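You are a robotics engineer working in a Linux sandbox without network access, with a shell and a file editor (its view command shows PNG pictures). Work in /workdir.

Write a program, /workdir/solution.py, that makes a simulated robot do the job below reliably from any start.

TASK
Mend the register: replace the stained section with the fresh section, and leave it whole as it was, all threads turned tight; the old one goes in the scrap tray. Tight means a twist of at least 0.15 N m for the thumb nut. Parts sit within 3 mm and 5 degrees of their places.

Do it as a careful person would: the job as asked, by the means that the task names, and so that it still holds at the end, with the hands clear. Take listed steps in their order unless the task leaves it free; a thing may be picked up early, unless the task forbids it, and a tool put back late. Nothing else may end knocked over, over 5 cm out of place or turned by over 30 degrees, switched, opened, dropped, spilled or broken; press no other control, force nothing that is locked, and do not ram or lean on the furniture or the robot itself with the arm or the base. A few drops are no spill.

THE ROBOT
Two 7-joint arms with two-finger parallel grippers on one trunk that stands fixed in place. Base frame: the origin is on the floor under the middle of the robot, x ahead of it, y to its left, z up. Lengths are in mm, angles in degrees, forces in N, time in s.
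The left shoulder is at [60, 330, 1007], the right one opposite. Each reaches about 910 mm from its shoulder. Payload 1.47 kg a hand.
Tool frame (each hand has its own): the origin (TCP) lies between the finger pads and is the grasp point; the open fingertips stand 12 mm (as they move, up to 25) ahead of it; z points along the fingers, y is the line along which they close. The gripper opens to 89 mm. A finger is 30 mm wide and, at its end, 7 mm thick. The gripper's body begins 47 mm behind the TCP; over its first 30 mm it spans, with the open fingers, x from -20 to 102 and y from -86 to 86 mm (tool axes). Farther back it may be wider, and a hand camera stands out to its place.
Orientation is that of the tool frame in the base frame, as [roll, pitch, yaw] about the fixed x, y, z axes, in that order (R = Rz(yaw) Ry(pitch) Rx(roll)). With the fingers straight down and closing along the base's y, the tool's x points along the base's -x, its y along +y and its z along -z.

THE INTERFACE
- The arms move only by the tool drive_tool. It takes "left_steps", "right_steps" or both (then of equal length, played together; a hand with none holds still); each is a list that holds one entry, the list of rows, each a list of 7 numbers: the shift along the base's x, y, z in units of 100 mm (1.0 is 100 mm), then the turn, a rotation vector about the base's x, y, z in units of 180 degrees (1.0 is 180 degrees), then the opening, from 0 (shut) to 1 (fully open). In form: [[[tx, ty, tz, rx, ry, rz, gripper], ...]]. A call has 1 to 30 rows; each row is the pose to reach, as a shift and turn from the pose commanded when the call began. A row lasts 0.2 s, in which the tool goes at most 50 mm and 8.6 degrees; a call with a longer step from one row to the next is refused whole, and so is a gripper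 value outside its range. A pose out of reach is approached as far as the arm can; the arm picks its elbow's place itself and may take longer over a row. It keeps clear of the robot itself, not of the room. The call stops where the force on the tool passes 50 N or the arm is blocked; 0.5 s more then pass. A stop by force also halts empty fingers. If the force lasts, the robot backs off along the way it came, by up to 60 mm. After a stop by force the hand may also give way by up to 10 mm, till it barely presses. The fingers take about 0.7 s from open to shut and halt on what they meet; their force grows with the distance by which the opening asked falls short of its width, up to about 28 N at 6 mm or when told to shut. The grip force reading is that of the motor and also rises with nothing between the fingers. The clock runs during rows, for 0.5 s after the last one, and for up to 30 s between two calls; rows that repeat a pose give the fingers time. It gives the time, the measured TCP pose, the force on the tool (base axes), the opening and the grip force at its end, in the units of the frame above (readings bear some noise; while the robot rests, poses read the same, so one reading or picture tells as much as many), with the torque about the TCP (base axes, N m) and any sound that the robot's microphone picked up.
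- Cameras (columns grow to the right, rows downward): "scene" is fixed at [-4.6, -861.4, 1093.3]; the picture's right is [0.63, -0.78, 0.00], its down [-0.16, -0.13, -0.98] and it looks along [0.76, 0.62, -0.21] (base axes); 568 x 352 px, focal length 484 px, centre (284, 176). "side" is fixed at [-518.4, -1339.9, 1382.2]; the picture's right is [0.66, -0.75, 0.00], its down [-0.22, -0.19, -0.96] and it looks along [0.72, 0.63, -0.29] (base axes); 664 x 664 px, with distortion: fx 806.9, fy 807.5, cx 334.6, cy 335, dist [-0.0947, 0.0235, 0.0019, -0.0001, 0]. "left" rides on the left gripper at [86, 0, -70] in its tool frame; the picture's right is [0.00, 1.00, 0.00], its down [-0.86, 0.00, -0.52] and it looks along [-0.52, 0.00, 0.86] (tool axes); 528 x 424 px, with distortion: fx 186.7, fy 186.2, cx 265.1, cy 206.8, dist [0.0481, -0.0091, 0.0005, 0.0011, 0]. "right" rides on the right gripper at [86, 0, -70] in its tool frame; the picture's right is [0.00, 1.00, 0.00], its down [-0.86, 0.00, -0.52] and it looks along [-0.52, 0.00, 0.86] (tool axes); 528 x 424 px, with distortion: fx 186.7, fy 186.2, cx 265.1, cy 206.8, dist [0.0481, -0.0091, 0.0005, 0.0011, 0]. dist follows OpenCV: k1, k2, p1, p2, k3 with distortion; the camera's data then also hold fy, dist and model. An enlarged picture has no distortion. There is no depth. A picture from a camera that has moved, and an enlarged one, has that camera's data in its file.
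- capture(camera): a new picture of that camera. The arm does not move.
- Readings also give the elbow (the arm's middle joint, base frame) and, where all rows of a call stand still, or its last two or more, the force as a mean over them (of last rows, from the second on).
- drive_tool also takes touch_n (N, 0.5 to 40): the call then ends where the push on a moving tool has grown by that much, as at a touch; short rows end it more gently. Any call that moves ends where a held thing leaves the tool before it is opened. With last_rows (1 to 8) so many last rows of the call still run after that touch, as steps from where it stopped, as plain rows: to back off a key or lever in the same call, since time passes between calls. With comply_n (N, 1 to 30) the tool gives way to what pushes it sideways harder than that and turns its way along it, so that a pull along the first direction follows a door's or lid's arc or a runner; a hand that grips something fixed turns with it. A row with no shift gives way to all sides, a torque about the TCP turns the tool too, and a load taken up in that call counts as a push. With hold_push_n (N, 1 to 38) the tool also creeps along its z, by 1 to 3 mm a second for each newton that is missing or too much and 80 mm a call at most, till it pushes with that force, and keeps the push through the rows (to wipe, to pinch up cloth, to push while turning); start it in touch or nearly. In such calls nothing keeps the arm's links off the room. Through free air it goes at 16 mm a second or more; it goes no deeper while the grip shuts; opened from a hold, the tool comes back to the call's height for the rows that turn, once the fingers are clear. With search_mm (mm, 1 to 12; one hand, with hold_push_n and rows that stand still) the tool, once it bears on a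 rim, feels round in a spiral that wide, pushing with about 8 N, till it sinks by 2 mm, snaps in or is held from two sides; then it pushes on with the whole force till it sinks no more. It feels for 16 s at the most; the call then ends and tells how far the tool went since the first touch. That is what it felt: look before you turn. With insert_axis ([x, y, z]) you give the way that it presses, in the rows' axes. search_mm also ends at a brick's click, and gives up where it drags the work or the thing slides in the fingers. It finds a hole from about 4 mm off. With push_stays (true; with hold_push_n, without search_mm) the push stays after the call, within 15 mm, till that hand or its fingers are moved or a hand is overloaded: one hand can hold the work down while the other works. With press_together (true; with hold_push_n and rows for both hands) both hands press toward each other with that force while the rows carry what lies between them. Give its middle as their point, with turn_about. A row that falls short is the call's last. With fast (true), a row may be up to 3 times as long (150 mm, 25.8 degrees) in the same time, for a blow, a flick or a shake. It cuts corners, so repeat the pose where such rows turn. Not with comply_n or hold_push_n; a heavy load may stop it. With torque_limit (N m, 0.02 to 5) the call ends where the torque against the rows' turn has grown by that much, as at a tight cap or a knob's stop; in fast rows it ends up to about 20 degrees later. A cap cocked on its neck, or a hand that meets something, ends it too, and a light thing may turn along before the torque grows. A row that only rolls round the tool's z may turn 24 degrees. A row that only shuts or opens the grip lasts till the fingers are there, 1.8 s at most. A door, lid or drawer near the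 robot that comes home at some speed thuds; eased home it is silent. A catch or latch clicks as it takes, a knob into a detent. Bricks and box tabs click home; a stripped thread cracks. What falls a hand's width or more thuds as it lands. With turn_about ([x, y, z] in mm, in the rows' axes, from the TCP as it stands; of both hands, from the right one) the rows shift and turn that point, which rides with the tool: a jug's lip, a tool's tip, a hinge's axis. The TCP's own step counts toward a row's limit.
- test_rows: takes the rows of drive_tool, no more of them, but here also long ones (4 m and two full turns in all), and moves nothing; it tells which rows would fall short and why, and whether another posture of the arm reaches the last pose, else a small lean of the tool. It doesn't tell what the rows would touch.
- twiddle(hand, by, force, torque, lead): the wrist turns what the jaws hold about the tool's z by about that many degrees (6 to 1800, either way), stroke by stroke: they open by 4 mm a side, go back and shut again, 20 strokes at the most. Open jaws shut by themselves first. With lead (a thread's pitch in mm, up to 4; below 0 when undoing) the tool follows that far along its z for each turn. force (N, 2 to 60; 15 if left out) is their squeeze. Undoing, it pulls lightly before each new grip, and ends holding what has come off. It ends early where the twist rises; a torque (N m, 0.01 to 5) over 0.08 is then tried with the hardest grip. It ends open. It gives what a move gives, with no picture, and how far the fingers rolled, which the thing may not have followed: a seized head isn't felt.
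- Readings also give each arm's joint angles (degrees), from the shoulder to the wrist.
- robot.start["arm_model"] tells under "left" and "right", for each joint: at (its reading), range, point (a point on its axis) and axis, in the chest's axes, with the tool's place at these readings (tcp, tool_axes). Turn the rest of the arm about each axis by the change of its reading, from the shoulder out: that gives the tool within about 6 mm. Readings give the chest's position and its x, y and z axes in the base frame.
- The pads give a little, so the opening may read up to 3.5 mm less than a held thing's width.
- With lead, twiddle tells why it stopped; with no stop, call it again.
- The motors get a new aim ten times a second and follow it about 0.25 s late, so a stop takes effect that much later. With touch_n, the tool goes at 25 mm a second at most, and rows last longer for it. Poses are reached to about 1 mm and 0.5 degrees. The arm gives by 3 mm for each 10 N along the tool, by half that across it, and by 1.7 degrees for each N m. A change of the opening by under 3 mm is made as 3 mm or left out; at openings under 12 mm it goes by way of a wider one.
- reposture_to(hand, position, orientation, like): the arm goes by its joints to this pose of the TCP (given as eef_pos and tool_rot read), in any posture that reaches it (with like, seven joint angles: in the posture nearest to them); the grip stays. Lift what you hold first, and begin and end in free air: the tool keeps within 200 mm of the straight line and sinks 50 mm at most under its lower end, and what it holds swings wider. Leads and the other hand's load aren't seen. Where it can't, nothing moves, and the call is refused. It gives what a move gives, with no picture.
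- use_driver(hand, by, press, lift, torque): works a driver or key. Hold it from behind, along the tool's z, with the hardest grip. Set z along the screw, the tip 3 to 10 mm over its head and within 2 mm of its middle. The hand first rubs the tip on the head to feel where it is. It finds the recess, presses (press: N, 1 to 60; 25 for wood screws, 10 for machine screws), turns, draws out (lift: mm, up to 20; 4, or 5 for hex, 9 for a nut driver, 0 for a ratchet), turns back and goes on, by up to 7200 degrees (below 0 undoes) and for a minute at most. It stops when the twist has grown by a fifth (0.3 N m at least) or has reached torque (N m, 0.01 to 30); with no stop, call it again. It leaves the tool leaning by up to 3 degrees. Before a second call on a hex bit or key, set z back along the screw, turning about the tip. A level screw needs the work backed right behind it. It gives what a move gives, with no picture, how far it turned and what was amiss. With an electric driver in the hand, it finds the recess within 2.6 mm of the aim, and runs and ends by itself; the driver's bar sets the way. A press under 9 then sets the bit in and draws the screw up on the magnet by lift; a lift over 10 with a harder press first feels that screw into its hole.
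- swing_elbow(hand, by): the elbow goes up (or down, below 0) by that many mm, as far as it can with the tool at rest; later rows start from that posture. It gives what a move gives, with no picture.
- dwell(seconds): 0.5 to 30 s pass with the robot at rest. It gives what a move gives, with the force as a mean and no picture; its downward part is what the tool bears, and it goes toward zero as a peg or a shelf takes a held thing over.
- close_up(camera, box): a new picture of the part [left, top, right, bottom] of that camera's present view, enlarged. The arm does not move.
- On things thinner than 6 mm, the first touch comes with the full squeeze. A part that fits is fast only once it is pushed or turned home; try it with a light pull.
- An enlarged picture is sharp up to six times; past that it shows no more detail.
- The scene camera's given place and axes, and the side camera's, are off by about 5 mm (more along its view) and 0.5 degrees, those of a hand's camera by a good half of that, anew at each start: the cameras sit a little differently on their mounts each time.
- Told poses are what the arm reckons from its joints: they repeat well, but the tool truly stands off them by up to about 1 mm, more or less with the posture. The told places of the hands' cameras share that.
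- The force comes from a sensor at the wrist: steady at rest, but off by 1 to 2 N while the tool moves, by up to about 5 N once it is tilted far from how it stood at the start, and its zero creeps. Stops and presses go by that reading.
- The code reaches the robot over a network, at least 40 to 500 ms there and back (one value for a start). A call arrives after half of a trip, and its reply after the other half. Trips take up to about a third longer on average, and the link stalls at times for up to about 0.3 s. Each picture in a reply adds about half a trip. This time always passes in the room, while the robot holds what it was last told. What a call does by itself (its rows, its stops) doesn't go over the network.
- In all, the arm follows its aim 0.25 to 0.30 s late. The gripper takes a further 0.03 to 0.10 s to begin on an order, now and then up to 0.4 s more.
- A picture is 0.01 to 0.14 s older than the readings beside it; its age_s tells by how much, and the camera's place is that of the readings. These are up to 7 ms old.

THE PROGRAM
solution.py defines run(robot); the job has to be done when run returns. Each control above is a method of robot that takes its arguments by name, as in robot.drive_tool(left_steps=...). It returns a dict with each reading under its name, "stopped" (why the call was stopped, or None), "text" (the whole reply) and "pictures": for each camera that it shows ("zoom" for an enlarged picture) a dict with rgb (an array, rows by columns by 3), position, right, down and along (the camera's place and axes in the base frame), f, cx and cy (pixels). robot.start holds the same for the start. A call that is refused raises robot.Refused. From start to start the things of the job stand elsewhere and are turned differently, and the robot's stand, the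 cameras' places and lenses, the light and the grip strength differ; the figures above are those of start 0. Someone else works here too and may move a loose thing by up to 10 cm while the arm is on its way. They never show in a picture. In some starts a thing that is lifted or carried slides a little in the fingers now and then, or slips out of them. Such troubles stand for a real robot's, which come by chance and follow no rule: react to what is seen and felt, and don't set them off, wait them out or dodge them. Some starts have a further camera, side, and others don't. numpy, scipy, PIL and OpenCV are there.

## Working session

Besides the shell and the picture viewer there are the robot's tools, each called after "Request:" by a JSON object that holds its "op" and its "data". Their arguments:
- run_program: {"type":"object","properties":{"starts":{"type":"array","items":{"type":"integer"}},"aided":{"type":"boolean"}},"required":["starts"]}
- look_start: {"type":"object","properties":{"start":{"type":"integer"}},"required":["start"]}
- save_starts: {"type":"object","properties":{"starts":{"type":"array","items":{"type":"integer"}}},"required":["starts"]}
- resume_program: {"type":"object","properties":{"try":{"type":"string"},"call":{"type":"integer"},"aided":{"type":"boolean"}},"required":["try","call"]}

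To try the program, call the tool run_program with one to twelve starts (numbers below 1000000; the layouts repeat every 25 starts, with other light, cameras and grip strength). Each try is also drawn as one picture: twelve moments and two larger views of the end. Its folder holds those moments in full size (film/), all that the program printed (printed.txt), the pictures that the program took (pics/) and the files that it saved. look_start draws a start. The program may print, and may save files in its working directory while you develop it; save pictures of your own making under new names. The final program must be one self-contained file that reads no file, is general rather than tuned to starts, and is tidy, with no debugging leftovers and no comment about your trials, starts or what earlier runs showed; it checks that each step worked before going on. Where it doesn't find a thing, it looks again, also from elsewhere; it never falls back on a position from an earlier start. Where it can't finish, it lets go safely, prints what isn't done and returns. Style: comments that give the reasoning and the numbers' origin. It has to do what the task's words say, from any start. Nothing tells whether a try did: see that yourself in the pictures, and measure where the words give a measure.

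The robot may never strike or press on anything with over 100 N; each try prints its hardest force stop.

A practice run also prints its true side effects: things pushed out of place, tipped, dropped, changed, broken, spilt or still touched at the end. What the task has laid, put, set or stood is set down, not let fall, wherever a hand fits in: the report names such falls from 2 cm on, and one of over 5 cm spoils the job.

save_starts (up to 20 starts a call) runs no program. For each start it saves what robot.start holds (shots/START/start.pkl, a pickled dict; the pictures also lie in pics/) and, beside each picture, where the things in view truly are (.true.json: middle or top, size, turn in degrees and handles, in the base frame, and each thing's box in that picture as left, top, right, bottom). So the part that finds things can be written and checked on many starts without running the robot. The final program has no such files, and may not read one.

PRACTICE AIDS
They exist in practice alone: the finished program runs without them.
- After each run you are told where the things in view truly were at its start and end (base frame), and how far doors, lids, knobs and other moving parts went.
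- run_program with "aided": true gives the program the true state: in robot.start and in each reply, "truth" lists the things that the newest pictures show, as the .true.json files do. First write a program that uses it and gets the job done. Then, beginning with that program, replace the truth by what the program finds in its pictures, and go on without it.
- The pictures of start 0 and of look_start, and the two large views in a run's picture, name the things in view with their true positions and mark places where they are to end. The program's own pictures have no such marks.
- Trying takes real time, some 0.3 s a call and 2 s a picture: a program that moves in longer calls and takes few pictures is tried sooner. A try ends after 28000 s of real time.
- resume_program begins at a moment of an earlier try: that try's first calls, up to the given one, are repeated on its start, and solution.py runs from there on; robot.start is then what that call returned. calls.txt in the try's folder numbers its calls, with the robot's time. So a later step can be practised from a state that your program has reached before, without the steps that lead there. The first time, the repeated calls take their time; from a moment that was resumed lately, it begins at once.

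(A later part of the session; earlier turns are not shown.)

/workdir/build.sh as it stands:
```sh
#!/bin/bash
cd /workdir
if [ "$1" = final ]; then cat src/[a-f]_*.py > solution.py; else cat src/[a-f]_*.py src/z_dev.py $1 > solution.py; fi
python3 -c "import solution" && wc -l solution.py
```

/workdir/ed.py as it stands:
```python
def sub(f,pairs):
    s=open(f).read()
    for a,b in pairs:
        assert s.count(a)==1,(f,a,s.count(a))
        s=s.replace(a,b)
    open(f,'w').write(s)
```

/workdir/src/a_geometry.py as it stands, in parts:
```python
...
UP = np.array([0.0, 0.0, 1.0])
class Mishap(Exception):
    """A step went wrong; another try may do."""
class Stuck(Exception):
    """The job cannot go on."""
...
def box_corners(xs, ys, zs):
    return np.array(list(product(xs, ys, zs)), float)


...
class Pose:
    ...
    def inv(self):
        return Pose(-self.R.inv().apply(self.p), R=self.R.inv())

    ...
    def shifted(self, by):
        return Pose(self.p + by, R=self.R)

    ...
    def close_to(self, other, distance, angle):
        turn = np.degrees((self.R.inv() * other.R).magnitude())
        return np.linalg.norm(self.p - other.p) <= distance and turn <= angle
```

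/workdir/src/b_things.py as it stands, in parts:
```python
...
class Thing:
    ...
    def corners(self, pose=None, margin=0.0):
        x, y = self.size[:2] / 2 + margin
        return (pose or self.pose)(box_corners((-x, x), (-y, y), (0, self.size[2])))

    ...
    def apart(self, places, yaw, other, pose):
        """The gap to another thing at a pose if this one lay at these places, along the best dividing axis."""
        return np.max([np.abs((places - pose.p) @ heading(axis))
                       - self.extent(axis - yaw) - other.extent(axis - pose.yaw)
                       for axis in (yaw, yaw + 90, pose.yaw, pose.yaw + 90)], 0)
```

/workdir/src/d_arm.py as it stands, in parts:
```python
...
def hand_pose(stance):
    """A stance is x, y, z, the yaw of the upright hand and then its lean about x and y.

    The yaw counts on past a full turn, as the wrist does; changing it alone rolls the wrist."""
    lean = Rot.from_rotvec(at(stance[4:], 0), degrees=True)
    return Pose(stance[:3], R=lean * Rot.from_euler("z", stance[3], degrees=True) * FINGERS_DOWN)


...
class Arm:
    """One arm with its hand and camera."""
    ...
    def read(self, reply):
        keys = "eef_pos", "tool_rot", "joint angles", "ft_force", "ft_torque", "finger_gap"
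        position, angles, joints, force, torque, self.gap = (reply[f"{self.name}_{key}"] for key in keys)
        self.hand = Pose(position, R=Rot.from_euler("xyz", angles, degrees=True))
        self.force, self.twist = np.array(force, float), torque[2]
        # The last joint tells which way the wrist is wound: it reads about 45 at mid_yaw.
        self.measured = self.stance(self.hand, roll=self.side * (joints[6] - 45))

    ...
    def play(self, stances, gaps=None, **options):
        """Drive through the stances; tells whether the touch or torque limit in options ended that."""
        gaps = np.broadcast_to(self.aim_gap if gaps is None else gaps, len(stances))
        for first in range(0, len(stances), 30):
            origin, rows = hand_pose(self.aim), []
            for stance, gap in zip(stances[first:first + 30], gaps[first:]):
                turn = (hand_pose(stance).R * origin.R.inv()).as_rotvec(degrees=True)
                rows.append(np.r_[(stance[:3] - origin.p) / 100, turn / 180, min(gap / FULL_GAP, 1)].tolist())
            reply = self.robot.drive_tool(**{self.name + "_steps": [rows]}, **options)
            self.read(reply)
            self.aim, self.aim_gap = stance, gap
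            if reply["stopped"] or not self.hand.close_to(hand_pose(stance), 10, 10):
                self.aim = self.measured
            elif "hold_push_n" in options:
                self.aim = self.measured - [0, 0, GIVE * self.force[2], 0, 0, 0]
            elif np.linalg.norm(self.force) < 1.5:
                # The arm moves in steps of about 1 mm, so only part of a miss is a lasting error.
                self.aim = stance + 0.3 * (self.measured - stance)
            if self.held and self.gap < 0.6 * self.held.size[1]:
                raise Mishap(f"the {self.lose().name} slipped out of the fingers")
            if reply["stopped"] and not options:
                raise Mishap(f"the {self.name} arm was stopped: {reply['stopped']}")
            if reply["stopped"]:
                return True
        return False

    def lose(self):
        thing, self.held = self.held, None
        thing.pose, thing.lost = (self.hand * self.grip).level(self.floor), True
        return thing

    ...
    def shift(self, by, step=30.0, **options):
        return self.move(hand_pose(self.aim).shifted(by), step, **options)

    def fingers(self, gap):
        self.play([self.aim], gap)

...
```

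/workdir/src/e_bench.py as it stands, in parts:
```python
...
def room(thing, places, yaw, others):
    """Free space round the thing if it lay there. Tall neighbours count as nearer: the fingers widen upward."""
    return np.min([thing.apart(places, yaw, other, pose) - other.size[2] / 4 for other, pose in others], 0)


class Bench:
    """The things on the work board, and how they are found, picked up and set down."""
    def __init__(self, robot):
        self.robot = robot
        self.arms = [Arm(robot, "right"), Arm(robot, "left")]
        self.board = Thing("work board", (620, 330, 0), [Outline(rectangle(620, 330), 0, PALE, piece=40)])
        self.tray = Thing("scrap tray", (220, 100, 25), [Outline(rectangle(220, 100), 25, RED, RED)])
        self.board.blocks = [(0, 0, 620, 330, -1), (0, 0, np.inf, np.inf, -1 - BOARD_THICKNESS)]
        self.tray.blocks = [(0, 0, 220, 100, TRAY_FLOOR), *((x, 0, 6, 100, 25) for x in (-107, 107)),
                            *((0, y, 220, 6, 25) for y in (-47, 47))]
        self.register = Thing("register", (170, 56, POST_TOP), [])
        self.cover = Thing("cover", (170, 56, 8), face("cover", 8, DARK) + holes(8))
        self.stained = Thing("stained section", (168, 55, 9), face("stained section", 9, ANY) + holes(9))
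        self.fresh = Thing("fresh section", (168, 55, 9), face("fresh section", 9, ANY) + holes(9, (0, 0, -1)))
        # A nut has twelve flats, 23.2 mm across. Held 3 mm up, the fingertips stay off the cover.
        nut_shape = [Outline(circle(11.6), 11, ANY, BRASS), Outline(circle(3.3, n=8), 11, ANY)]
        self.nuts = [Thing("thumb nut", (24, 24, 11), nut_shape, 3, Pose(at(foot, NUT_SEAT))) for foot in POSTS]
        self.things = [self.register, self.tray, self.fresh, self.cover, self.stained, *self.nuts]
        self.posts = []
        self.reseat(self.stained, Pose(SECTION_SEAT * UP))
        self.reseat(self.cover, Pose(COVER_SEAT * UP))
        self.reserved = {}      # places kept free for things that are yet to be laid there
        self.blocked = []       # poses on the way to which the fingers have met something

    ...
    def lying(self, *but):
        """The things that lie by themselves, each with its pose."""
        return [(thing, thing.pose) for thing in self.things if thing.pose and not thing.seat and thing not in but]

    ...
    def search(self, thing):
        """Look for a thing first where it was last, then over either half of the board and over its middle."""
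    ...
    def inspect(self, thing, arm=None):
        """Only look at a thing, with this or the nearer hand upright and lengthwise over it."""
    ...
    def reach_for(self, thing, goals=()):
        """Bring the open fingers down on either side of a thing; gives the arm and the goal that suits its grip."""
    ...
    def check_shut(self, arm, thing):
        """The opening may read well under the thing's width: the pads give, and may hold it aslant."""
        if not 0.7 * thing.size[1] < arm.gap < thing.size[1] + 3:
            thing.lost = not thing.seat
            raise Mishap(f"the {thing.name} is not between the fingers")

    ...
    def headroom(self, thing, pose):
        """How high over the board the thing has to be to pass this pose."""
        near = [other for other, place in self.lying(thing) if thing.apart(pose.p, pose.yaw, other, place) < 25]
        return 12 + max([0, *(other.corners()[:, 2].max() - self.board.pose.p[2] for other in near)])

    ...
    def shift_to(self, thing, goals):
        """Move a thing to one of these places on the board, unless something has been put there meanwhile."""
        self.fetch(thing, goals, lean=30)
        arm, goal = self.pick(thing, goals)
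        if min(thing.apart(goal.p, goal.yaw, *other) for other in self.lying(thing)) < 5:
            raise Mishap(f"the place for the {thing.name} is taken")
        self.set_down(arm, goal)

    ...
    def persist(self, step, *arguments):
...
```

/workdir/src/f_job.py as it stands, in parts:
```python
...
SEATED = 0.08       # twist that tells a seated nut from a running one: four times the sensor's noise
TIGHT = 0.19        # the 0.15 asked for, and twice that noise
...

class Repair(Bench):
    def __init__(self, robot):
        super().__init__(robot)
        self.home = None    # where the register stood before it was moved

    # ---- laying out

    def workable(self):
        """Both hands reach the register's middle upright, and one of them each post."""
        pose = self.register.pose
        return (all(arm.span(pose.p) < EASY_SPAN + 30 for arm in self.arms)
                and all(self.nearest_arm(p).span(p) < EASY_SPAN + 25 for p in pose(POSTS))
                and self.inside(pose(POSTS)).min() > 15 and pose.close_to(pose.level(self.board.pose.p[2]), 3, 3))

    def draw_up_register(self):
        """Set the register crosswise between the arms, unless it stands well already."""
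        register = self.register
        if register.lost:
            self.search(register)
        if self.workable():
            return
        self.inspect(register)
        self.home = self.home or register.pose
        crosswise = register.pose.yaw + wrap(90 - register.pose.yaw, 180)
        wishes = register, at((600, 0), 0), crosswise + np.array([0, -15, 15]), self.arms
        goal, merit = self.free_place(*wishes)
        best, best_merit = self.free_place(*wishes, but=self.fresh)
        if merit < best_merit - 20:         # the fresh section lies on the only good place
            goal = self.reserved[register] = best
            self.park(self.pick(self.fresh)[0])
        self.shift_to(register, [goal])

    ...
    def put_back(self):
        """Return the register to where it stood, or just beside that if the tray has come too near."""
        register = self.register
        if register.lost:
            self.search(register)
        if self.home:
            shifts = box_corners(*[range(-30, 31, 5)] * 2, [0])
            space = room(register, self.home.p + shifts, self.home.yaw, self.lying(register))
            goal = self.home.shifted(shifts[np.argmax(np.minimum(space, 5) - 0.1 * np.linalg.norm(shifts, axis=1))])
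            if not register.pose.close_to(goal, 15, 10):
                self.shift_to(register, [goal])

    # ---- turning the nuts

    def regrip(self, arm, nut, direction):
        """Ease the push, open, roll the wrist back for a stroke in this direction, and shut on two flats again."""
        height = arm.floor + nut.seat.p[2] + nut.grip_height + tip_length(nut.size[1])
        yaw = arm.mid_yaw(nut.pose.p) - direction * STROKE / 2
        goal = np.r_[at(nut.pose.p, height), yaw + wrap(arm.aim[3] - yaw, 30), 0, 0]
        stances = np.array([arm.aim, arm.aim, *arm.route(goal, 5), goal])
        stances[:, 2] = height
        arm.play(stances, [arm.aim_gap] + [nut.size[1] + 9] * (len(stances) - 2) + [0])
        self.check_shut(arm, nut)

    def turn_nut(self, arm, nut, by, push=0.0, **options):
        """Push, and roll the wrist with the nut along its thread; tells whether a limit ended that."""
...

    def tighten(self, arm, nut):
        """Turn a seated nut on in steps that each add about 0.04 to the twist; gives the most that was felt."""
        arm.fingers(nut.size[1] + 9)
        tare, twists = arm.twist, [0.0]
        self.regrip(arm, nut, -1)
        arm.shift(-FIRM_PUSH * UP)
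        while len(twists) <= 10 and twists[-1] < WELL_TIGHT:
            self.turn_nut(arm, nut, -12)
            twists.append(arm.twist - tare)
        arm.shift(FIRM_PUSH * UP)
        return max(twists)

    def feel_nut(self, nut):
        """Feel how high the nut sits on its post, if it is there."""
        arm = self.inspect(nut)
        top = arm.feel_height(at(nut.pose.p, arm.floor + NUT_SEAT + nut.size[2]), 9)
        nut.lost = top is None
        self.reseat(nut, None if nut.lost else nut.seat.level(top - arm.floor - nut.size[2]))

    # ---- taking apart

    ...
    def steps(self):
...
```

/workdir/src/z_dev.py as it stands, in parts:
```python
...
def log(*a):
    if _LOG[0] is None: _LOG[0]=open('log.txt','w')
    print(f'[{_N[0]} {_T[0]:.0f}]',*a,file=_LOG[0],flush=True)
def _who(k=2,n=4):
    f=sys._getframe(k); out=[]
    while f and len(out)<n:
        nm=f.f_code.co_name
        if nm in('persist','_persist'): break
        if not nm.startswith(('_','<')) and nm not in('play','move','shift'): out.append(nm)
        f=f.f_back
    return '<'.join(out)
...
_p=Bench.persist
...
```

Request:
{"op": "run_program", "data": {"starts": [0,9,2,5,16,3], "aided": true}}

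```text
start 0: the program ran to its end; ended at 733 s after 367 calls; force stops 0; side effects: none; picture: runs/015_start0/film.png
truly, at the start (base frame, mm): register back board middle [698.0, -174.0, 778.0], turned -47.0 degrees; blue section middle [699.0, -174.0, 759.0], turned -47.0 degrees; pink section middle [699.0, -174.0, 768.0], turned -47.0 degrees; yellow section middle [699.0, -174.0, 777.0], turned -47.0 degrees; fresh section middle [803.0, 20.0, 751.0], turned 85.0 degrees; register front board middle [698.0, -174.0, 794.0], turned -47.0 degrees; thumb nut middle [672.0, -123.0, 804.0], turned -47.0 degrees; thumb nut middle [748.0, -203.0, 804.0], turned -47.0 degrees; stained section middle [699.0, -174.0, 786.0], turned -47.0 degrees; scrap tray top [735.0, -441.0, 751.0], turned -98.0 degrees
truly, at the end (base frame, mm): register back board middle [697.0, -179.0, 778.0], turned -46.0 degrees; blue section middle [698.0, -179.0, 759.0], turned -46.0 degrees; pink section middle [698.0, -179.0, 768.0], turned -46.0 degrees; yellow section middle [698.0, -179.0, 777.0], turned -46.0 degrees; fresh section middle [698.0, -178.0, 786.0], turned -46.0 degrees; register front board middle [696.0, -179.0, 794.0], turned -46.0 degrees; thumb nut middle [671.0, -128.0, 804.0], turned -84.0 degrees; thumb nut middle [747.0, -208.0, 804.0], turned -95.0 degrees; stained section middle [734.0, -441.0, 755.0], turned 171.0 degrees; scrap tray top [735.0, -441.0, 751.0], turned -98.0 degrees; scrap tray middle [735.0, -441.0, 759.0], turned -98.0 degrees; short work board middle [719.0, -206.0, 742.0], turned -98.0 degrees
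The register is mended.
sim 732.8 calls 367 real 1140

start 9: the program ran to its end; ended at 685 s after 371 calls; force stops 0; side effects: none; picture: runs/015_start9/film.png
truly, at the start (base frame, mm): register back board middle [663.0, -65.0, 772.0], turned -113.0 degrees; blue section middle [664.0, -66.0, 753.0], turned -113.0 degrees; pink section middle [664.0, -66.0, 762.0], turned -113.0 degrees; yellow section middle [664.0, -66.0, 771.0], turned -113.0 degrees; fresh section middle [753.0, 85.0, 745.0], turned 9.0 degrees; register front board middle [663.0, -65.0, 789.0], turned -113.0 degrees; thumb nut middle [699.0, -21.0, 798.0], turned -113.0 degrees; thumb nut middle [657.0, -122.0, 798.0], turned -113.0 degrees; stained section middle [664.0, -66.0, 780.0], turned -113.0 degrees; scrap tray top [724.0, -273.0, 745.0], turned -95.0 degrees; scrap tray middle [724.0, -273.0, 753.0], turned -95.0 degrees; short work board middle [694.0, -39.0, 736.0], turned -95.0 degrees
truly, at the end (base frame, mm): register back board middle [663.0, -67.0, 772.0], turned -113.0 degrees; blue section middle [663.0, -67.0, 753.0], turned -113.0 degrees; pink section middle [663.0, -67.0, 762.0], turned -113.0 degrees; yellow section middle [663.0, -67.0, 771.0], turned -113.0 degrees; fresh section middle [663.0, -67.0, 780.0], turned -113.0 degrees; register front board middle [663.0, -66.0, 789.0], turned -113.0 degrees; thumb nut middle [699.0, -22.0, 798.0], turned -3.0 degrees; thumb nut middle [656.0, -124.0, 798.0], turned 60.0 degrees; stained section middle [724.0, -280.0, 749.0], turned 175.0 degrees; scrap tray top [724.0, -272.0, 745.0], turned -95.0 degrees; scrap tray middle [724.0, -272.0, 753.0], turned -95.0 degrees
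Setback: the stained section slipped out of the fingers.
The register is mended.
sim 685.4 calls 371 real 1084

start 2: the program ran to its end; ended at 670 s after 358 calls; force stops 0; side effects: none; picture: runs/015_start2/film.png
truly, at the start (base frame, mm): register back board middle [736.0, 163.0, 789.0], turned -112.0 degrees; blue section middle [737.0, 163.0, 771.0], turned -112.0 degrees; pink section middle [737.0, 163.0, 780.0], turned -112.0 degrees; yellow section middle [737.0, 163.0, 788.0], turned -112.0 degrees; fresh section middle [864.0, 184.0, 763.0], turned -85.0 degrees; register front board middle [736.0, 163.0, 806.0], turned -112.0 degrees; thumb nut middle [772.0, 208.0, 815.0], turned -112.0 degrees; thumb nut middle [731.0, 107.0, 815.0], turned -112.0 degrees; stained section middle [737.0, 163.0, 797.0], turned -112.0 degrees; scrap tray top [748.0, -188.0, 762.0], turned 17.0 degrees
truly, at the end (base frame, mm): register back board middle [735.0, 163.0, 789.0], turned -113.0 degrees; blue section middle [736.0, 163.0, 771.0], turned -113.0 degrees; pink section middle [735.0, 163.0, 779.0], turned -113.0 degrees; yellow section middle [735.0, 163.0, 788.0], turned -113.0 degrees; fresh section middle [735.0, 163.0, 797.0], turned -113.0 degrees; register front board middle [735.0, 163.0, 806.0], turned -112.0 degrees; thumb nut middle [771.0, 208.0, 815.0], turned 160.0 degrees; thumb nut middle [729.0, 106.0, 815.0], turned -174.0 degrees; stained section middle [748.0, -187.0, 767.0], turned -73.0 degrees; scrap tray top [748.0, -188.0, 762.0], turned 17.0 degrees
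The register is mended.
sim 669.9 calls 358 real 1104

start 5: the program ran to its end; ended at 648 s after 330 calls; force stops 0; side effects: none; picture: runs/015_start5/film.png
truly, at the start (base frame, mm): register back board middle [629.0, -17.0, 778.0], turned -115.0 degrees; blue section middle [629.0, -18.0, 760.0], turned -115.0 degrees; pink section middle [629.0, -18.0, 769.0], turned -115.0 degrees; yellow section middle [629.0, -18.0, 778.0], turned -115.0 degrees; fresh section middle [829.0, 64.0, 752.0], turned -102.0 degrees; register front board middle [629.0, -17.0, 795.0], turned -115.0 degrees; thumb nut middle [667.0, 26.0, 805.0], turned -115.0 degrees; thumb nut middle [619.0, -74.0, 805.0], turned -115.0 degrees; stained section middle [629.0, -18.0, 787.0], turned -115.0 degrees; scrap tray top [700.0, -228.0, 751.0], turned -60.0 degrees
truly, at the end (base frame, mm): register back board middle [630.0, 67.0, 778.0], turned 146.0 degrees; blue section middle [630.0, 67.0, 760.0], turned 146.0 degrees; pink section middle [630.0, 67.0, 769.0], turned 146.0 degrees; yellow section middle [630.0, 67.0, 778.0], turned 146.0 degrees; fresh section middle [629.0, 67.0, 787.0], turned 147.0 degrees; register front board middle [630.0, 67.0, 795.0], turned 147.0 degrees; thumb nut middle [667.0, 23.0, 805.0], turned 42.0 degrees; thumb nut middle [575.0, 84.0, 805.0], turned -47.0 degrees; stained section middle [700.0, -228.0, 756.0], turned -150.0 degrees; scrap tray top [700.0, -228.0, 751.0], turned -60.0 degrees; scrap tray middle [700.0, -228.0, 760.0], turned -60.0 degrees
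Setback: the thumb nut slipped out of the fingers.
The register is mended.
sim 648.0 calls 330 real 1002

start 16: the program ran to its end; ended at 807 s after 477 calls; force stops 0; side effects: none; picture: runs/015_start16/film.png
truly, at the start (base frame, mm): register back board middle [722.0, -206.0, 786.0], turned -139.0 degrees; blue section middle [722.0, -207.0, 767.0], turned -139.0 degrees; pink section middle [722.0, -207.0, 776.0], turned -139.0 degrees; yellow section middle [722.0, -207.0, 785.0], turned -139.0 degrees; fresh section middle [609.0, -26.0, 759.0], turned 170.0 degrees; register front board middle [722.0, -206.0, 803.0], turned -139.0 degrees; thumb nut middle [774.0, -182.0, 812.0], turned -139.0 degrees; thumb nut middle [691.0, -254.0, 812.0], turned -139.0 degrees; stained section middle [722.0, -207.0, 794.0], turned -139.0 degrees; scrap tray top [717.0, -408.0, 759.0], turned -95.0 degrees; short work board middle [687.0, -174.0, 750.0], turned -95.0 degrees; scrap tray middle [717.0, -408.0, 767.0], turned -95.0 degrees
truly, at the end (base frame, mm): register back board middle [721.0, -204.0, 786.0], turned -139.0 degrees; blue section middle [721.0, -205.0, 767.0], turned -139.0 degrees; pink section middle [721.0, -205.0, 776.0], turned -139.0 degrees; yellow section middle [721.0, -205.0, 785.0], turned -139.0 degrees; fresh section middle [721.0, -205.0, 794.0], turned -139.0 degrees; register front board middle [722.0, -203.0, 803.0], turned -139.0 degrees; thumb nut middle [773.0, -180.0, 812.0], turned -107.0 degrees; thumb nut middle [690.0, -252.0, 812.0], turned 176.0 degrees; stained section middle [716.0, -408.0, 763.0], turned 175.0 degrees; scrap tray top [717.0, -408.0, 759.0], turned -95.0 degrees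; scrap tray middle [717.0, -408.0, 767.0], turned -95.0 degrees; short work board middle [688.0, -174.0, 750.0], turned -95.0 degrees
Setback: the fresh section slipped out of the fingers.
Setback: the right arm was stopped: stopped in row 3 (right hand): the held thing left the tool; the commanded pose is now the measured one.
Setback: the stained section slipped out of the fingers.
Setback: the thumb nut is not between the fingers.
Setback: the thumb nut slipped out of the fingers.
The register is mended.
sim 807.0 calls 477 real 1223

start 3: the program ran to its end; ended at 696 s after 358 calls; force stops 0; side effects: none; picture: runs/015_start3/film.png
truly, at the start (base frame, mm): register back board middle [688.0, 58.0, 786.0], turned -44.0 degrees; blue section middle [688.0, 59.0, 767.0], turned -44.0 degrees; pink section middle [688.0, 59.0, 776.0], turned -44.0 degrees; yellow section middle [688.0, 59.0, 785.0], turned -44.0 degrees; fresh section middle [662.0, 254.0, 759.0], turned 134.0 degrees; register front board middle [688.0, 58.0, 803.0], turned -44.0 degrees; thumb nut middle [659.0, 108.0, 812.0], turned -44.0 degrees; thumb nut middle [738.0, 31.0, 812.0], turned -44.0 degrees; stained section middle [688.0, 59.0, 794.0], turned -44.0 degrees; scrap tray top [781.0, -177.0, 759.0], turned -83.0 degrees; scrap tray middle [781.0, -177.0, 767.0], turned -83.0 degrees; short work board middle [702.0, 45.0, 750.0], turned -83.0 degrees
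truly, at the end (base frame, mm): register back board middle [688.0, 54.0, 786.0], turned -44.0 degrees; blue section middle [688.0, 55.0, 767.0], turned -44.0 degrees; pink section middle [688.0, 55.0, 776.0], turned -44.0 degrees; yellow section middle [688.0, 55.0, 785.0], turned -44.0 degrees; fresh section middle [687.0, 55.0, 794.0], turned -44.0 degrees; register front board middle [687.0, 54.0, 803.0], turned -44.0 degrees; thumb nut middle [659.0, 104.0, 812.0], turned 65.0 degrees; thumb nut middle [739.0, 27.0, 812.0], turned -106.0 degrees; stained section middle [783.0, -177.0, 763.0], turned -172.0 degrees; scrap tray top [781.0, -177.0, 759.0], turned -83.0 degrees
The register is mended.
sim 696.2 calls 358 real 1137
```

```bash
cd /workdir && ./ev 015_start5 015_start16; cat > tq.py <<'E'
import sys,re
for r in sys.argv[1:]:
    out=''
    for l in open(f'runs/{r}/log.txt'):
        if 'STEP' in l and 'nut' in l and (out or 1): out+=f'\n{r[4:]} {l.split()[0][1:]} {l.split()[3][-3:]}:'
        m=re.search(r'F \[(.*?)\] T \[(.*?)\] g ([\d.]+)',l)
        if m and ' turn_nut' in l:
            F=float(m[1].split(',')[2]); T=float(m[2].split(',')[2]); s=re.search(r'row (\d+)',l)
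            out+=f" {'t' if 'tighten' in l else ''}{T*100:.0f}/{F:.0f}{'!'+s[1] if s else ''}"
        if 'feel_for_hole' in l and 'search' in l and 'nut' in l: out+=' S'
    print(out.replace('-0/','0/').replace('/-0','/0')[1:])
E
python3 tq.py 015_start{5,0,9,2,16,3}
```

```text
015_start5: 0:survey 14:draw_up_register 14:calibrate 27:calibrate 39:lay_out 55:take_nut_off 91:take_nut_off 121:!thumb nut slipped out of fingers 128:take_cover_off 145:scrap_stained 166:put_plate_on 191:put_plate_on 216:put_nut_on 278:put_nut_on 329:put_back 
015_start16: 0:survey 14:draw_up_register 30:!fresh section slipped out of fingers 51:calibrate 63:calibrate 75:lay_out 82:take_nut_off 120:take_nut_off 158:take_cover_off 175:scrap_stained 188:!right arm was stopped: stopped in row 3 (rig 189:!stained section slipped out of fingers 233:put_plate_on 262:put_plate_on 289:put_nut_on 301:!thumb nut is not between fingers 323:!thumb nut slipped out of fingers 386:put_nut_on 459:put_back 
start5 55 off: -3/7 3/0 -2/3 0/0 -1/0 -2/0 -3/0 -2/0 0/0
start5 91 off: -1/5 -2/0 2/0 1/0 0/0 -1/0 4/0 -1/0 2/0
start5 216 _on: 0/-3 2/3 3/4 3/4 2/5 2/5 3/4 1/4 -5/0!7 t24/5 t25/5 t23/5 t23/5 t22/5 t23/5 t20/5 t24/5 t18/5 t20/4
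start5 278 _on: S 3/6 3/3 3/4 4/4 4/4 3/4 3/3 -7/0!24 t30/6
start0 78 off: 1/6 3/0 3/2 4/-1 3/0 -1/0 2/1 2/-2 2/0
start0 114 off: -2/6 -2/0 0/0 2/0 2/0 0/0 0/0 -1/0 -1/0
start0 249 _on: 0/4 4/4 3/3 2/3 3/4 3/3 3/4 -7/0!24 t-7/5 t17/6 t23/5 t28/5
start0 299 _on: 3/3 4/4 3/4 3/3 1/4 4/4 4/6 10/3 t-7/8 t18/6 t27/6
start9 74 off: -3/8 -2/3 -2/2 -2/2 -2/1 2/0 1/0 -1/1 1/0
start9 111 off: 3/7 -2/0 2/0 0/0 3/0 1/0 0/0 1/0 1/0
start9 247 _on: 2/4 1/4 2/3 2/4 2/5 2/4 2/3 -9/1!23 t-5/6 t18/6 t24/6 t26/6
start9 298 _on: S 3/8 4/4 3/5 3/6 3/4 3/5 3/4 -10/1!24 t-5/8 t26/7 t32/6
start2 72 off: -3/6 -2/1 1/0 0/1 -1/0 -2/0 0/0 -3/1 0/0
start2 109 off: -3/3 3/0 3/0 -2/0 0/0 -1/0 0/0 1/0 0/0
start2 240 _on: S 0/5 2/3 0/4 1/4 2/3 0/4 1/4 -7/0!24 t18/7 t21/6 t29/7
start2 292 _on: 3/4 1/3 2/3 2/3 1/4 2/5 2/4 -7/1!24 t22/8 t30/7
start16 82 off: -4/7 -4/0 1/1 -2/1 0/1 1/1 -2/1 0/1 -1/1
start16 120 off: -2/3 2/0 -2/0 2/1 -1/0 0/0 3/0 -2/2 2/0
start16 289 _on: 3/4 2/5 2/5 1/5 2/5 3/4 3/5 -13/2!24 t14/8 t1/6 t25/7 t18/6 t26/6 t24/6 t26/6 t33/6
start16 386 _on: S 3/8 5/5 -1/5 3/5 3/4 1/4 3/4 3/4 -9/1!5 t23/8 t9/6 t-5/5 t27/4
start3 64 off: -1/6 4/-1 2/2 3/0 -1/-1 0/0 -1/-2 -2/0 1/0
start3 101 off: -2/4 2/0 3/0 0/0 -2/0 -2/0 -2/-2 2/0 0/0
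start3 233 _on: S 2/6 2/5 1/4 2/3 2/4 2/4 2/3 0/1!24 t13/7 t0/6 t16/6 t28/6
start3 286 _on: 2/2 2/4 2/5 2/5 4/5 3/6 2/5 3/5 -4/0!5 t24/7 t7/4 t-4/5 t29/4
```

```bash
cd /workdir && grep -l "crack" runs/015*/log.txt; grep -ho "\['sound.*\|\['[a-z].*" runs/015*/log.txt | sed 's/[0-9.]\+/N/g' | cut -c1-150 | sort | uniq -c; W=150 ./lg 015_start16 186 233 | grep -v glance | cut -c1-140; W=150 ./lg 015_start16 297 333 | grep -v "glance\|check_grip"
```

```text
      2 ['the left tool went since the first touch: [-N, -N, -N]']
      1 ['the left tool went since the first touch: [-N, N, -N]']
      1 ['the left tool went since the first touch: [N, -N, -N]']
      1 ['the left tool went since the first touch: [N, N, -N]']
      4 ['the right tool went since the first touch: [-N, -N, -N]']
      2 ['the right tool went since the first touch: [-N, N, -N]']
      2 ['the right tool went since the first touch: [N, -N, -N]']
[186 348] TRUTH stained section (603 1 834) -89 0
[186 348] fit check_grip<lift<pick<scrap_stained [186] (602.7 1.3 829.1 y-88.4 t0.1) -> (602.8 1.4 829.9 y-88.5) q=0.92 
[186 348] fit check_grip<lift<pick<scrap_stained [186] (602.8 1.4 829.9 y-88.5) -> (602.8 1.4 829.9 y-88.5 t0.2) q=0.89 
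[188 352] MISHAP the right arm was stopped: STOP3 held thing left the tool; the commanded pose is now the measured one
[189 353] MISHAP the stained section slipped out of the fingers
[193 357] TRUTH stained section (649 -163 769) -126 3
[197 362] spot spot_near<search<scrap_stained [193 195 197] (649.8 -160.8 754.9 y-126) q=0.38 0.8s
[197 362] spot spot_near<search<scrap_stained [193 195 197] (648.3 -162.9 765.3 y-125.8 t4.5) q=0.96 6.7s
[200 373] fit look<approach<inspect<scrap_stained [200] (716.8 -408.3 754.9 y-4.8) -> (717 -408.2 754.8 y-4.8) q=0.98 
[200 373] fit look<approach<inspect<scrap_stained [200] (717 -408.2 754.8 y175.2) -> (717 -408.2 754.8 y175.2) q=0.98 
[203 376] fit look<ar<pick [203] (648.3 -162.9 765.3 y-125.8 t4.5) -> (648.9 -162.6 765.3 y-125.8 t4.5) q=0.92 
[203 376] fit look<ar<pick [203] (648.9 -162.6 765.3 y54.2 t4.5) -> (649.6 -163.3 765.2 y54.3 t4.5) q=0.41 
[208 383] TRUTH register front board (705 -143 759) 76 0
[208 383] TRUTH stained section (648 -163 784) -126 4
[208 383] fit check_grip<lift<pick<fetch [208] (648.6 -162.9 777.4 y-125.8 t0.1) -> (648.6 -163.1 779.3 y-125.5 t1.4) q=0.92 
[208 383] fit check_grip<lift<pick<fetch [208] (648.6 -163.1 779.3 y-125.5 t1.4) -> (648.5 -163.1 779.4 y-125.5 t2.4) q=0.95 
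[211 387] TRUTH stained section (733 -291 780) 174 3
[211 387] fit check_grip<line_up<set_down<park [211] (734.2 -291.3 780.6 y174.6 t0.2) -> (733.9 -291.3 775.3 y174.6 t1.1) q=0.96 
[211 387] fit check_grip<line_up<set_down<park [211] (733.9 -291.3 775.3 y174.6 t1.1) -> (733.9 -291.3 775.3 y174.6 t1.4) q=0.96 
[216 393] TRUTH stained section (733 -291 759) 174 0
[216 393] fit look<set_down<park<fetch [216] (733.5 -291.5 754.9 y174.5) -> (733.2 -290.6 754.9 y174.6) q=0.99 
[216 393] fit look<set_down<park<fetch [216] (733.2 -290.6 754.9 y-5.4) -> (733 -291.8 754.9 y-5.1) q=0.46 
[219 394] fit look<ar<pick [219] (733.2 -290.6 754.9 y174.6) -> (733 -290.7 754.9 y174.6) q=0.99 
[219 394] fit look<ar<pick [219] (733 -290.7 754.9 y-5.4) -> (733 -291.5 754.9 y-5.2) q=0.41 
[224 401] TRUTH stained section (733 -291 771) 174 0
[224 401] fit check_grip<lift<pick<scrap_stained [224] (732.9 -291.4 766.6 y174.5) -> (733.6 -291.2 766.9 y174.4 t0.5) q=0.97 
[224 401] fit check_grip<lift<pick<scrap_stained [224] (733.6 -291.2 766.9 y174.4 t0.5) -> (733.6 -291.1 766.9 y174.4 t0.7) q=0.98 
[227 404] TRUTH stained section (716 -408 797) 175 1
[227 404] fit check_grip<line_up<set_down<scrap_stained [227] (716.7 -409 792.6 y175 t0.2) -> (717 -408.2 792.6 y175.1 t0.2) q=0.98 
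[227 404] fit check_grip<line_up<set_down<scrap_stained [227] (717 -408.2 792.6 y175.1 t0.2) -> (717 -408.2 792.6 y175.1 t0.3) q=0.98 
[232 411] TRUTH stained section (716 -408 763) 175 0
[232 411] fit look<set_down<scrap_stained [232] (717.5 -407.5 758.8 y175.1) -> (716.6 -407.7 758.8 y175.2) q=0.99 
[232 411] fit look<set_down<scrap_stained [232] (716.6 -407.7 758.8 y-4.8) -> (716.4 -408.9 758.8 y-4.9) q=0.53 
[233 411] fit look<scrap_stained [233] (717 -408.2 754.9 y-4.8) -> (717 -408.4 754.8 y-4.8) q=0.98 
[233 411] fit look<scrap_stained [233] (717 -408.4 754.8 y175.2) -> (717 -408.4 754.8 y175.2) q=0.98 
[233 411] STEP put_plate_on fresh section 34.7
[297 484] fit look<ar<pick [297] (695.6 107 754.9 y-61.3) -> (695.7 107 754.9 y-62.1) q=1.00 
[297 484] fit look<ar<pick [297] (695.7 107 754.9 y117.9) -> (695.7 107 754.9 y117.3) q=1.00 
[301 489] MISHAP the thumb nut is not between the fingers
[305 494] TRUTH thumb nut (696 45 760) -159 0
[309 499] spot spot_near<search<fetch<take_up [305 307 309] (696 45.4 754.9 y-2.9) q=0.83 0.4s
[309 499] spot spot_near<search<fetch<take_up [305 307 309] (696 45.4 754.9 y-0.4) q=0.85 1.4s
[312 503] fit look<approach<inspect<take_up [312] (601.6 2.8 754.9 y-89.1) -> (600.7 3.8 754.9 y-89) q=0.96 
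[312 503] fit look<approach<inspect<take_up [312] (600.7 3.8 754.9 y91) -> (600.9 4 754.8 y90.9) q=0.55 
[313 503] fit measure_posts<take_up<start_nut [313] (600.7 3.8 754.9 y-89) -> (601.1 2.9 754.8 y-89) q=1.00 
[316 505] fit look<ar<pick [316] (696 45.4 754.9 y-2.9) -> (696.3 45.7 754.9 y0.4) q=1.00 
[316 505] fit look<ar<pick [316] (696.3 45.7 754.9 y-179.6) -> (696.3 45.7 754.9 y179.4) q=1.00 
[321 511] TRUTH thumb nut (696 45 772) -158 0
[321 511] TRUTH thumb nut (615 -153 760) 177 0
[323 514] MISHAP the thumb nut slipped out of the fingers
[326 517] TRUTH thumb nut (664 53 760) -153 0
[330 522] spot spot_near<search<fetch<take_up [326 328 330] (663.8 53.5 754.9 y-0.5) q=0.90 0.3s
[330 522] spot spot_near<search<fetch<take_up [326 328 330] (663.8 53.4 756.1 y-2.2) q=0.91 1.3s
[333 525] fit look<approach<inspect<take_up [333] (601.1 2.9 754.9 y-89) -> (600.5 3.2 754.9 y-89.1) q=0.96 
[333 525] fit look<approach<inspect<take_up [333] (600.5 3.2 754.9 y90.9) -> (600.7 3.2 754.9 y90.9) q=0.55 
```

```bash
cd /workdir && cat >> ed.py <<'E'
def cut(f,a,b,new):
    s=open(f).read(); i=s.index(a); j=s.index(b,i); open(f,'w').write(s[:i]+new+s[j:])
E
python3 - <<'E'
from ed import sub,cut
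sub('src/d_arm.py',[("            if self.held and self.gap < 0.6 * self.held.size[1]:","            if self.held and (self.gap < 0.6 * self.held.size[1] or \"left the tool\" in (reply[\"stopped\"] or \"\")):")])
sub('src/e_bench.py',[("Held 3 mm up","Held 4 mm up"),("nut_shape, 3, Pose","nut_shape, 4, Pose")])
f='src/f_job.py'
cut(f,"TIGHT = ","\n\nclass Repair",'''TIGHT = 0.21        # the 0.15 asked for, with room for that noise and for the friction of the push
WELL_TIGHT = 0.27   # leaves no doubt; a little over this, the pads slip round the nut
# Left alone, the register turns with a nut from a twist of 0.1 to 0.15 on, and each newton of push holds it
# for about 0.03 more. Arm and pads yield 0.6 mm to a newton, so to push, the hand is aimed this much too low.
LIGHT_PUSH, FIRM_PUSH = 2.5, 5.5
''')
cut(f,"    def tighten","    def feel_nut",'''    def tighten(self, arm, nut):
        """Turn a seated nut on in small steps; tells whether it came tight, or else still runs freely.

        A twist that stops growing means that the register turns along, so each new grip pushes harder."""
        twists = []
        for push in FIRM_PUSH * np.array([1.0, 1.4, 1.8]):
            self.regrip(arm, nut, -1, shut=False)
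            tare, height, tight = arm.twist, arm.aim[2], False
            arm.fingers(0)
            for more in [push] + [0.4] * 5:     # the pads creep down the nut as they turn it
                if not tight:
                    self.turn_nut(arm, nut, -12, more)
                    twists.append(arm.twist - tare)
                    tight = twists[-1] >= WELL_TIGHT or sum(twist >= TIGHT for twist in twists) >= 3
            arm.shift((height - arm.aim[2]) * UP)
            if tight or max(twists) < SEATED:
                return tight
        raise Mishap("a thumb nut does not take the full twist")

''')
sub(f,[("def regrip(self, arm, nut, direction):","def regrip(self, arm, nut, direction, shut=True):"),
('''        arm.play(stances, [arm.aim_gap] + [nut.size[1] + 9] * (len(stances) - 2) + [0])
        self.check_shut(arm, nut)
''','''        wide = nut.size[1] + 9
        arm.play(stances, [arm.aim_gap] + [wide] * (len(stances) - 2) + [0 if shut else wide])
        if shut:
            self.check_shut(arm, nut)
'''),
('''        if self.workable():
            return
        self.inspect(register)
        self.home = self.home or register.pose
''','''        if not self.home or not self.workable():
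            self.inspect(register)
            self.home = self.home or register.pose
        if self.workable():
            return
'''),
("# where the register stood before it was moved","# where the register was found"),
])
cut(f,"        if self.home:\n","    # ---- turning",'''        shifts = box_corners(*[range(-30, 31, 5)] * 2, [0])
        space = room(register, self.home.p + shifts, self.home.yaw, self.lying(register))
        goal = self.home.shifted(shifts[np.argmax(np.minimum(space, 5) - 0.1 * np.linalg.norm(shifts, axis=1))])
        if not register.pose.close_to(goal, 20, 15):
            self.shift_to(register, [goal])

''')
E
cat > /tmp/x_drop.py <<'E'

# dev: deliberate drops near obstacles, and a reverse-torque test at the end
_play=Arm.play; _J=[None]; _left=[0]; _rng=[None]; _unseen=[0]
def _pl(s,stances,gaps=None,**o):
    J=_J[0]
    if s.held and gaps is None and _left[0] and s.held is not J.register and 'hold_push_n' not in o and 'lower' not in _who() and 'hole' not in _who():
        t=s.held; ks=[]
        for k,st in enumerate(stances):
            p=hand_pose(st)*s.grip
            if t.corners(p)[:,2].min()>s.floor+J.headroom(t,p)-8 and min(t.apart(p.p,p.yaw,x,x.pose) for x in (J.register,J.tray))<8: ks.append(k)
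        if ks and _rng[0].random()<(.7 if len(ks)>1 and 'carry' in _who() else .2):
            k=_rng[0].choice(ks); _left[0]-=1; s.held=None
            st=np.array([s.aim,*stances]); end=st[k]+(st[k+1]-st[k])*_rng[0].uniform(.3,1)
            _play(s,[*stances[:k],end,end],[0]*(k+1)+[t.size[1]+12]); s.held=t
            log('DROP',t.name,J.register.pose.inv()*s.hand*s.grip)
            raise Mishap(f'dropped {s.lose().name}')
    return _play(s,stances,gaps,**o)
Arm.play=_pl
_search=Bench.search
def _se(s,t):
    try: _search(s,t); log('FOUND',t.name,s.register.pose.inv()*t.pose)
    except Mishap as e:
        if 'seen' in str(e): raise Stuck(str(e))
        raise
Bench.search=_se
def _run(robot):
    J=_J[0]=Repair(robot); _rng[0]=np.random.default_rng(SEED+int(abs(sum(robot.start['left_eef_pos']))*10))
    try:
        for w,*st in J.steps():
            _left[0]=2; J.persist(*st)
    except Stuck as e: print('STUCK',w,e); return
    for nut in J.nuts:
        arm,_=J.reach_for(nut); J.regrip(arm,nut,1,shut=False); tare=arm.twist; arm.fingers(0); out=[]
        for k in range(14): J.turn_nut(arm,nut,3 if k<6 else 8,0 if k else 7); out.append(round(100*(arm.twist-tare)))
        print('undo',out)
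SEED=0
print=lambda *a,_p=print:None if str(a[0]).startswith('Setback') else _p(*a)
E
./build.sh /tmp/x_drop.py
```

```text
1591 solution.py
```

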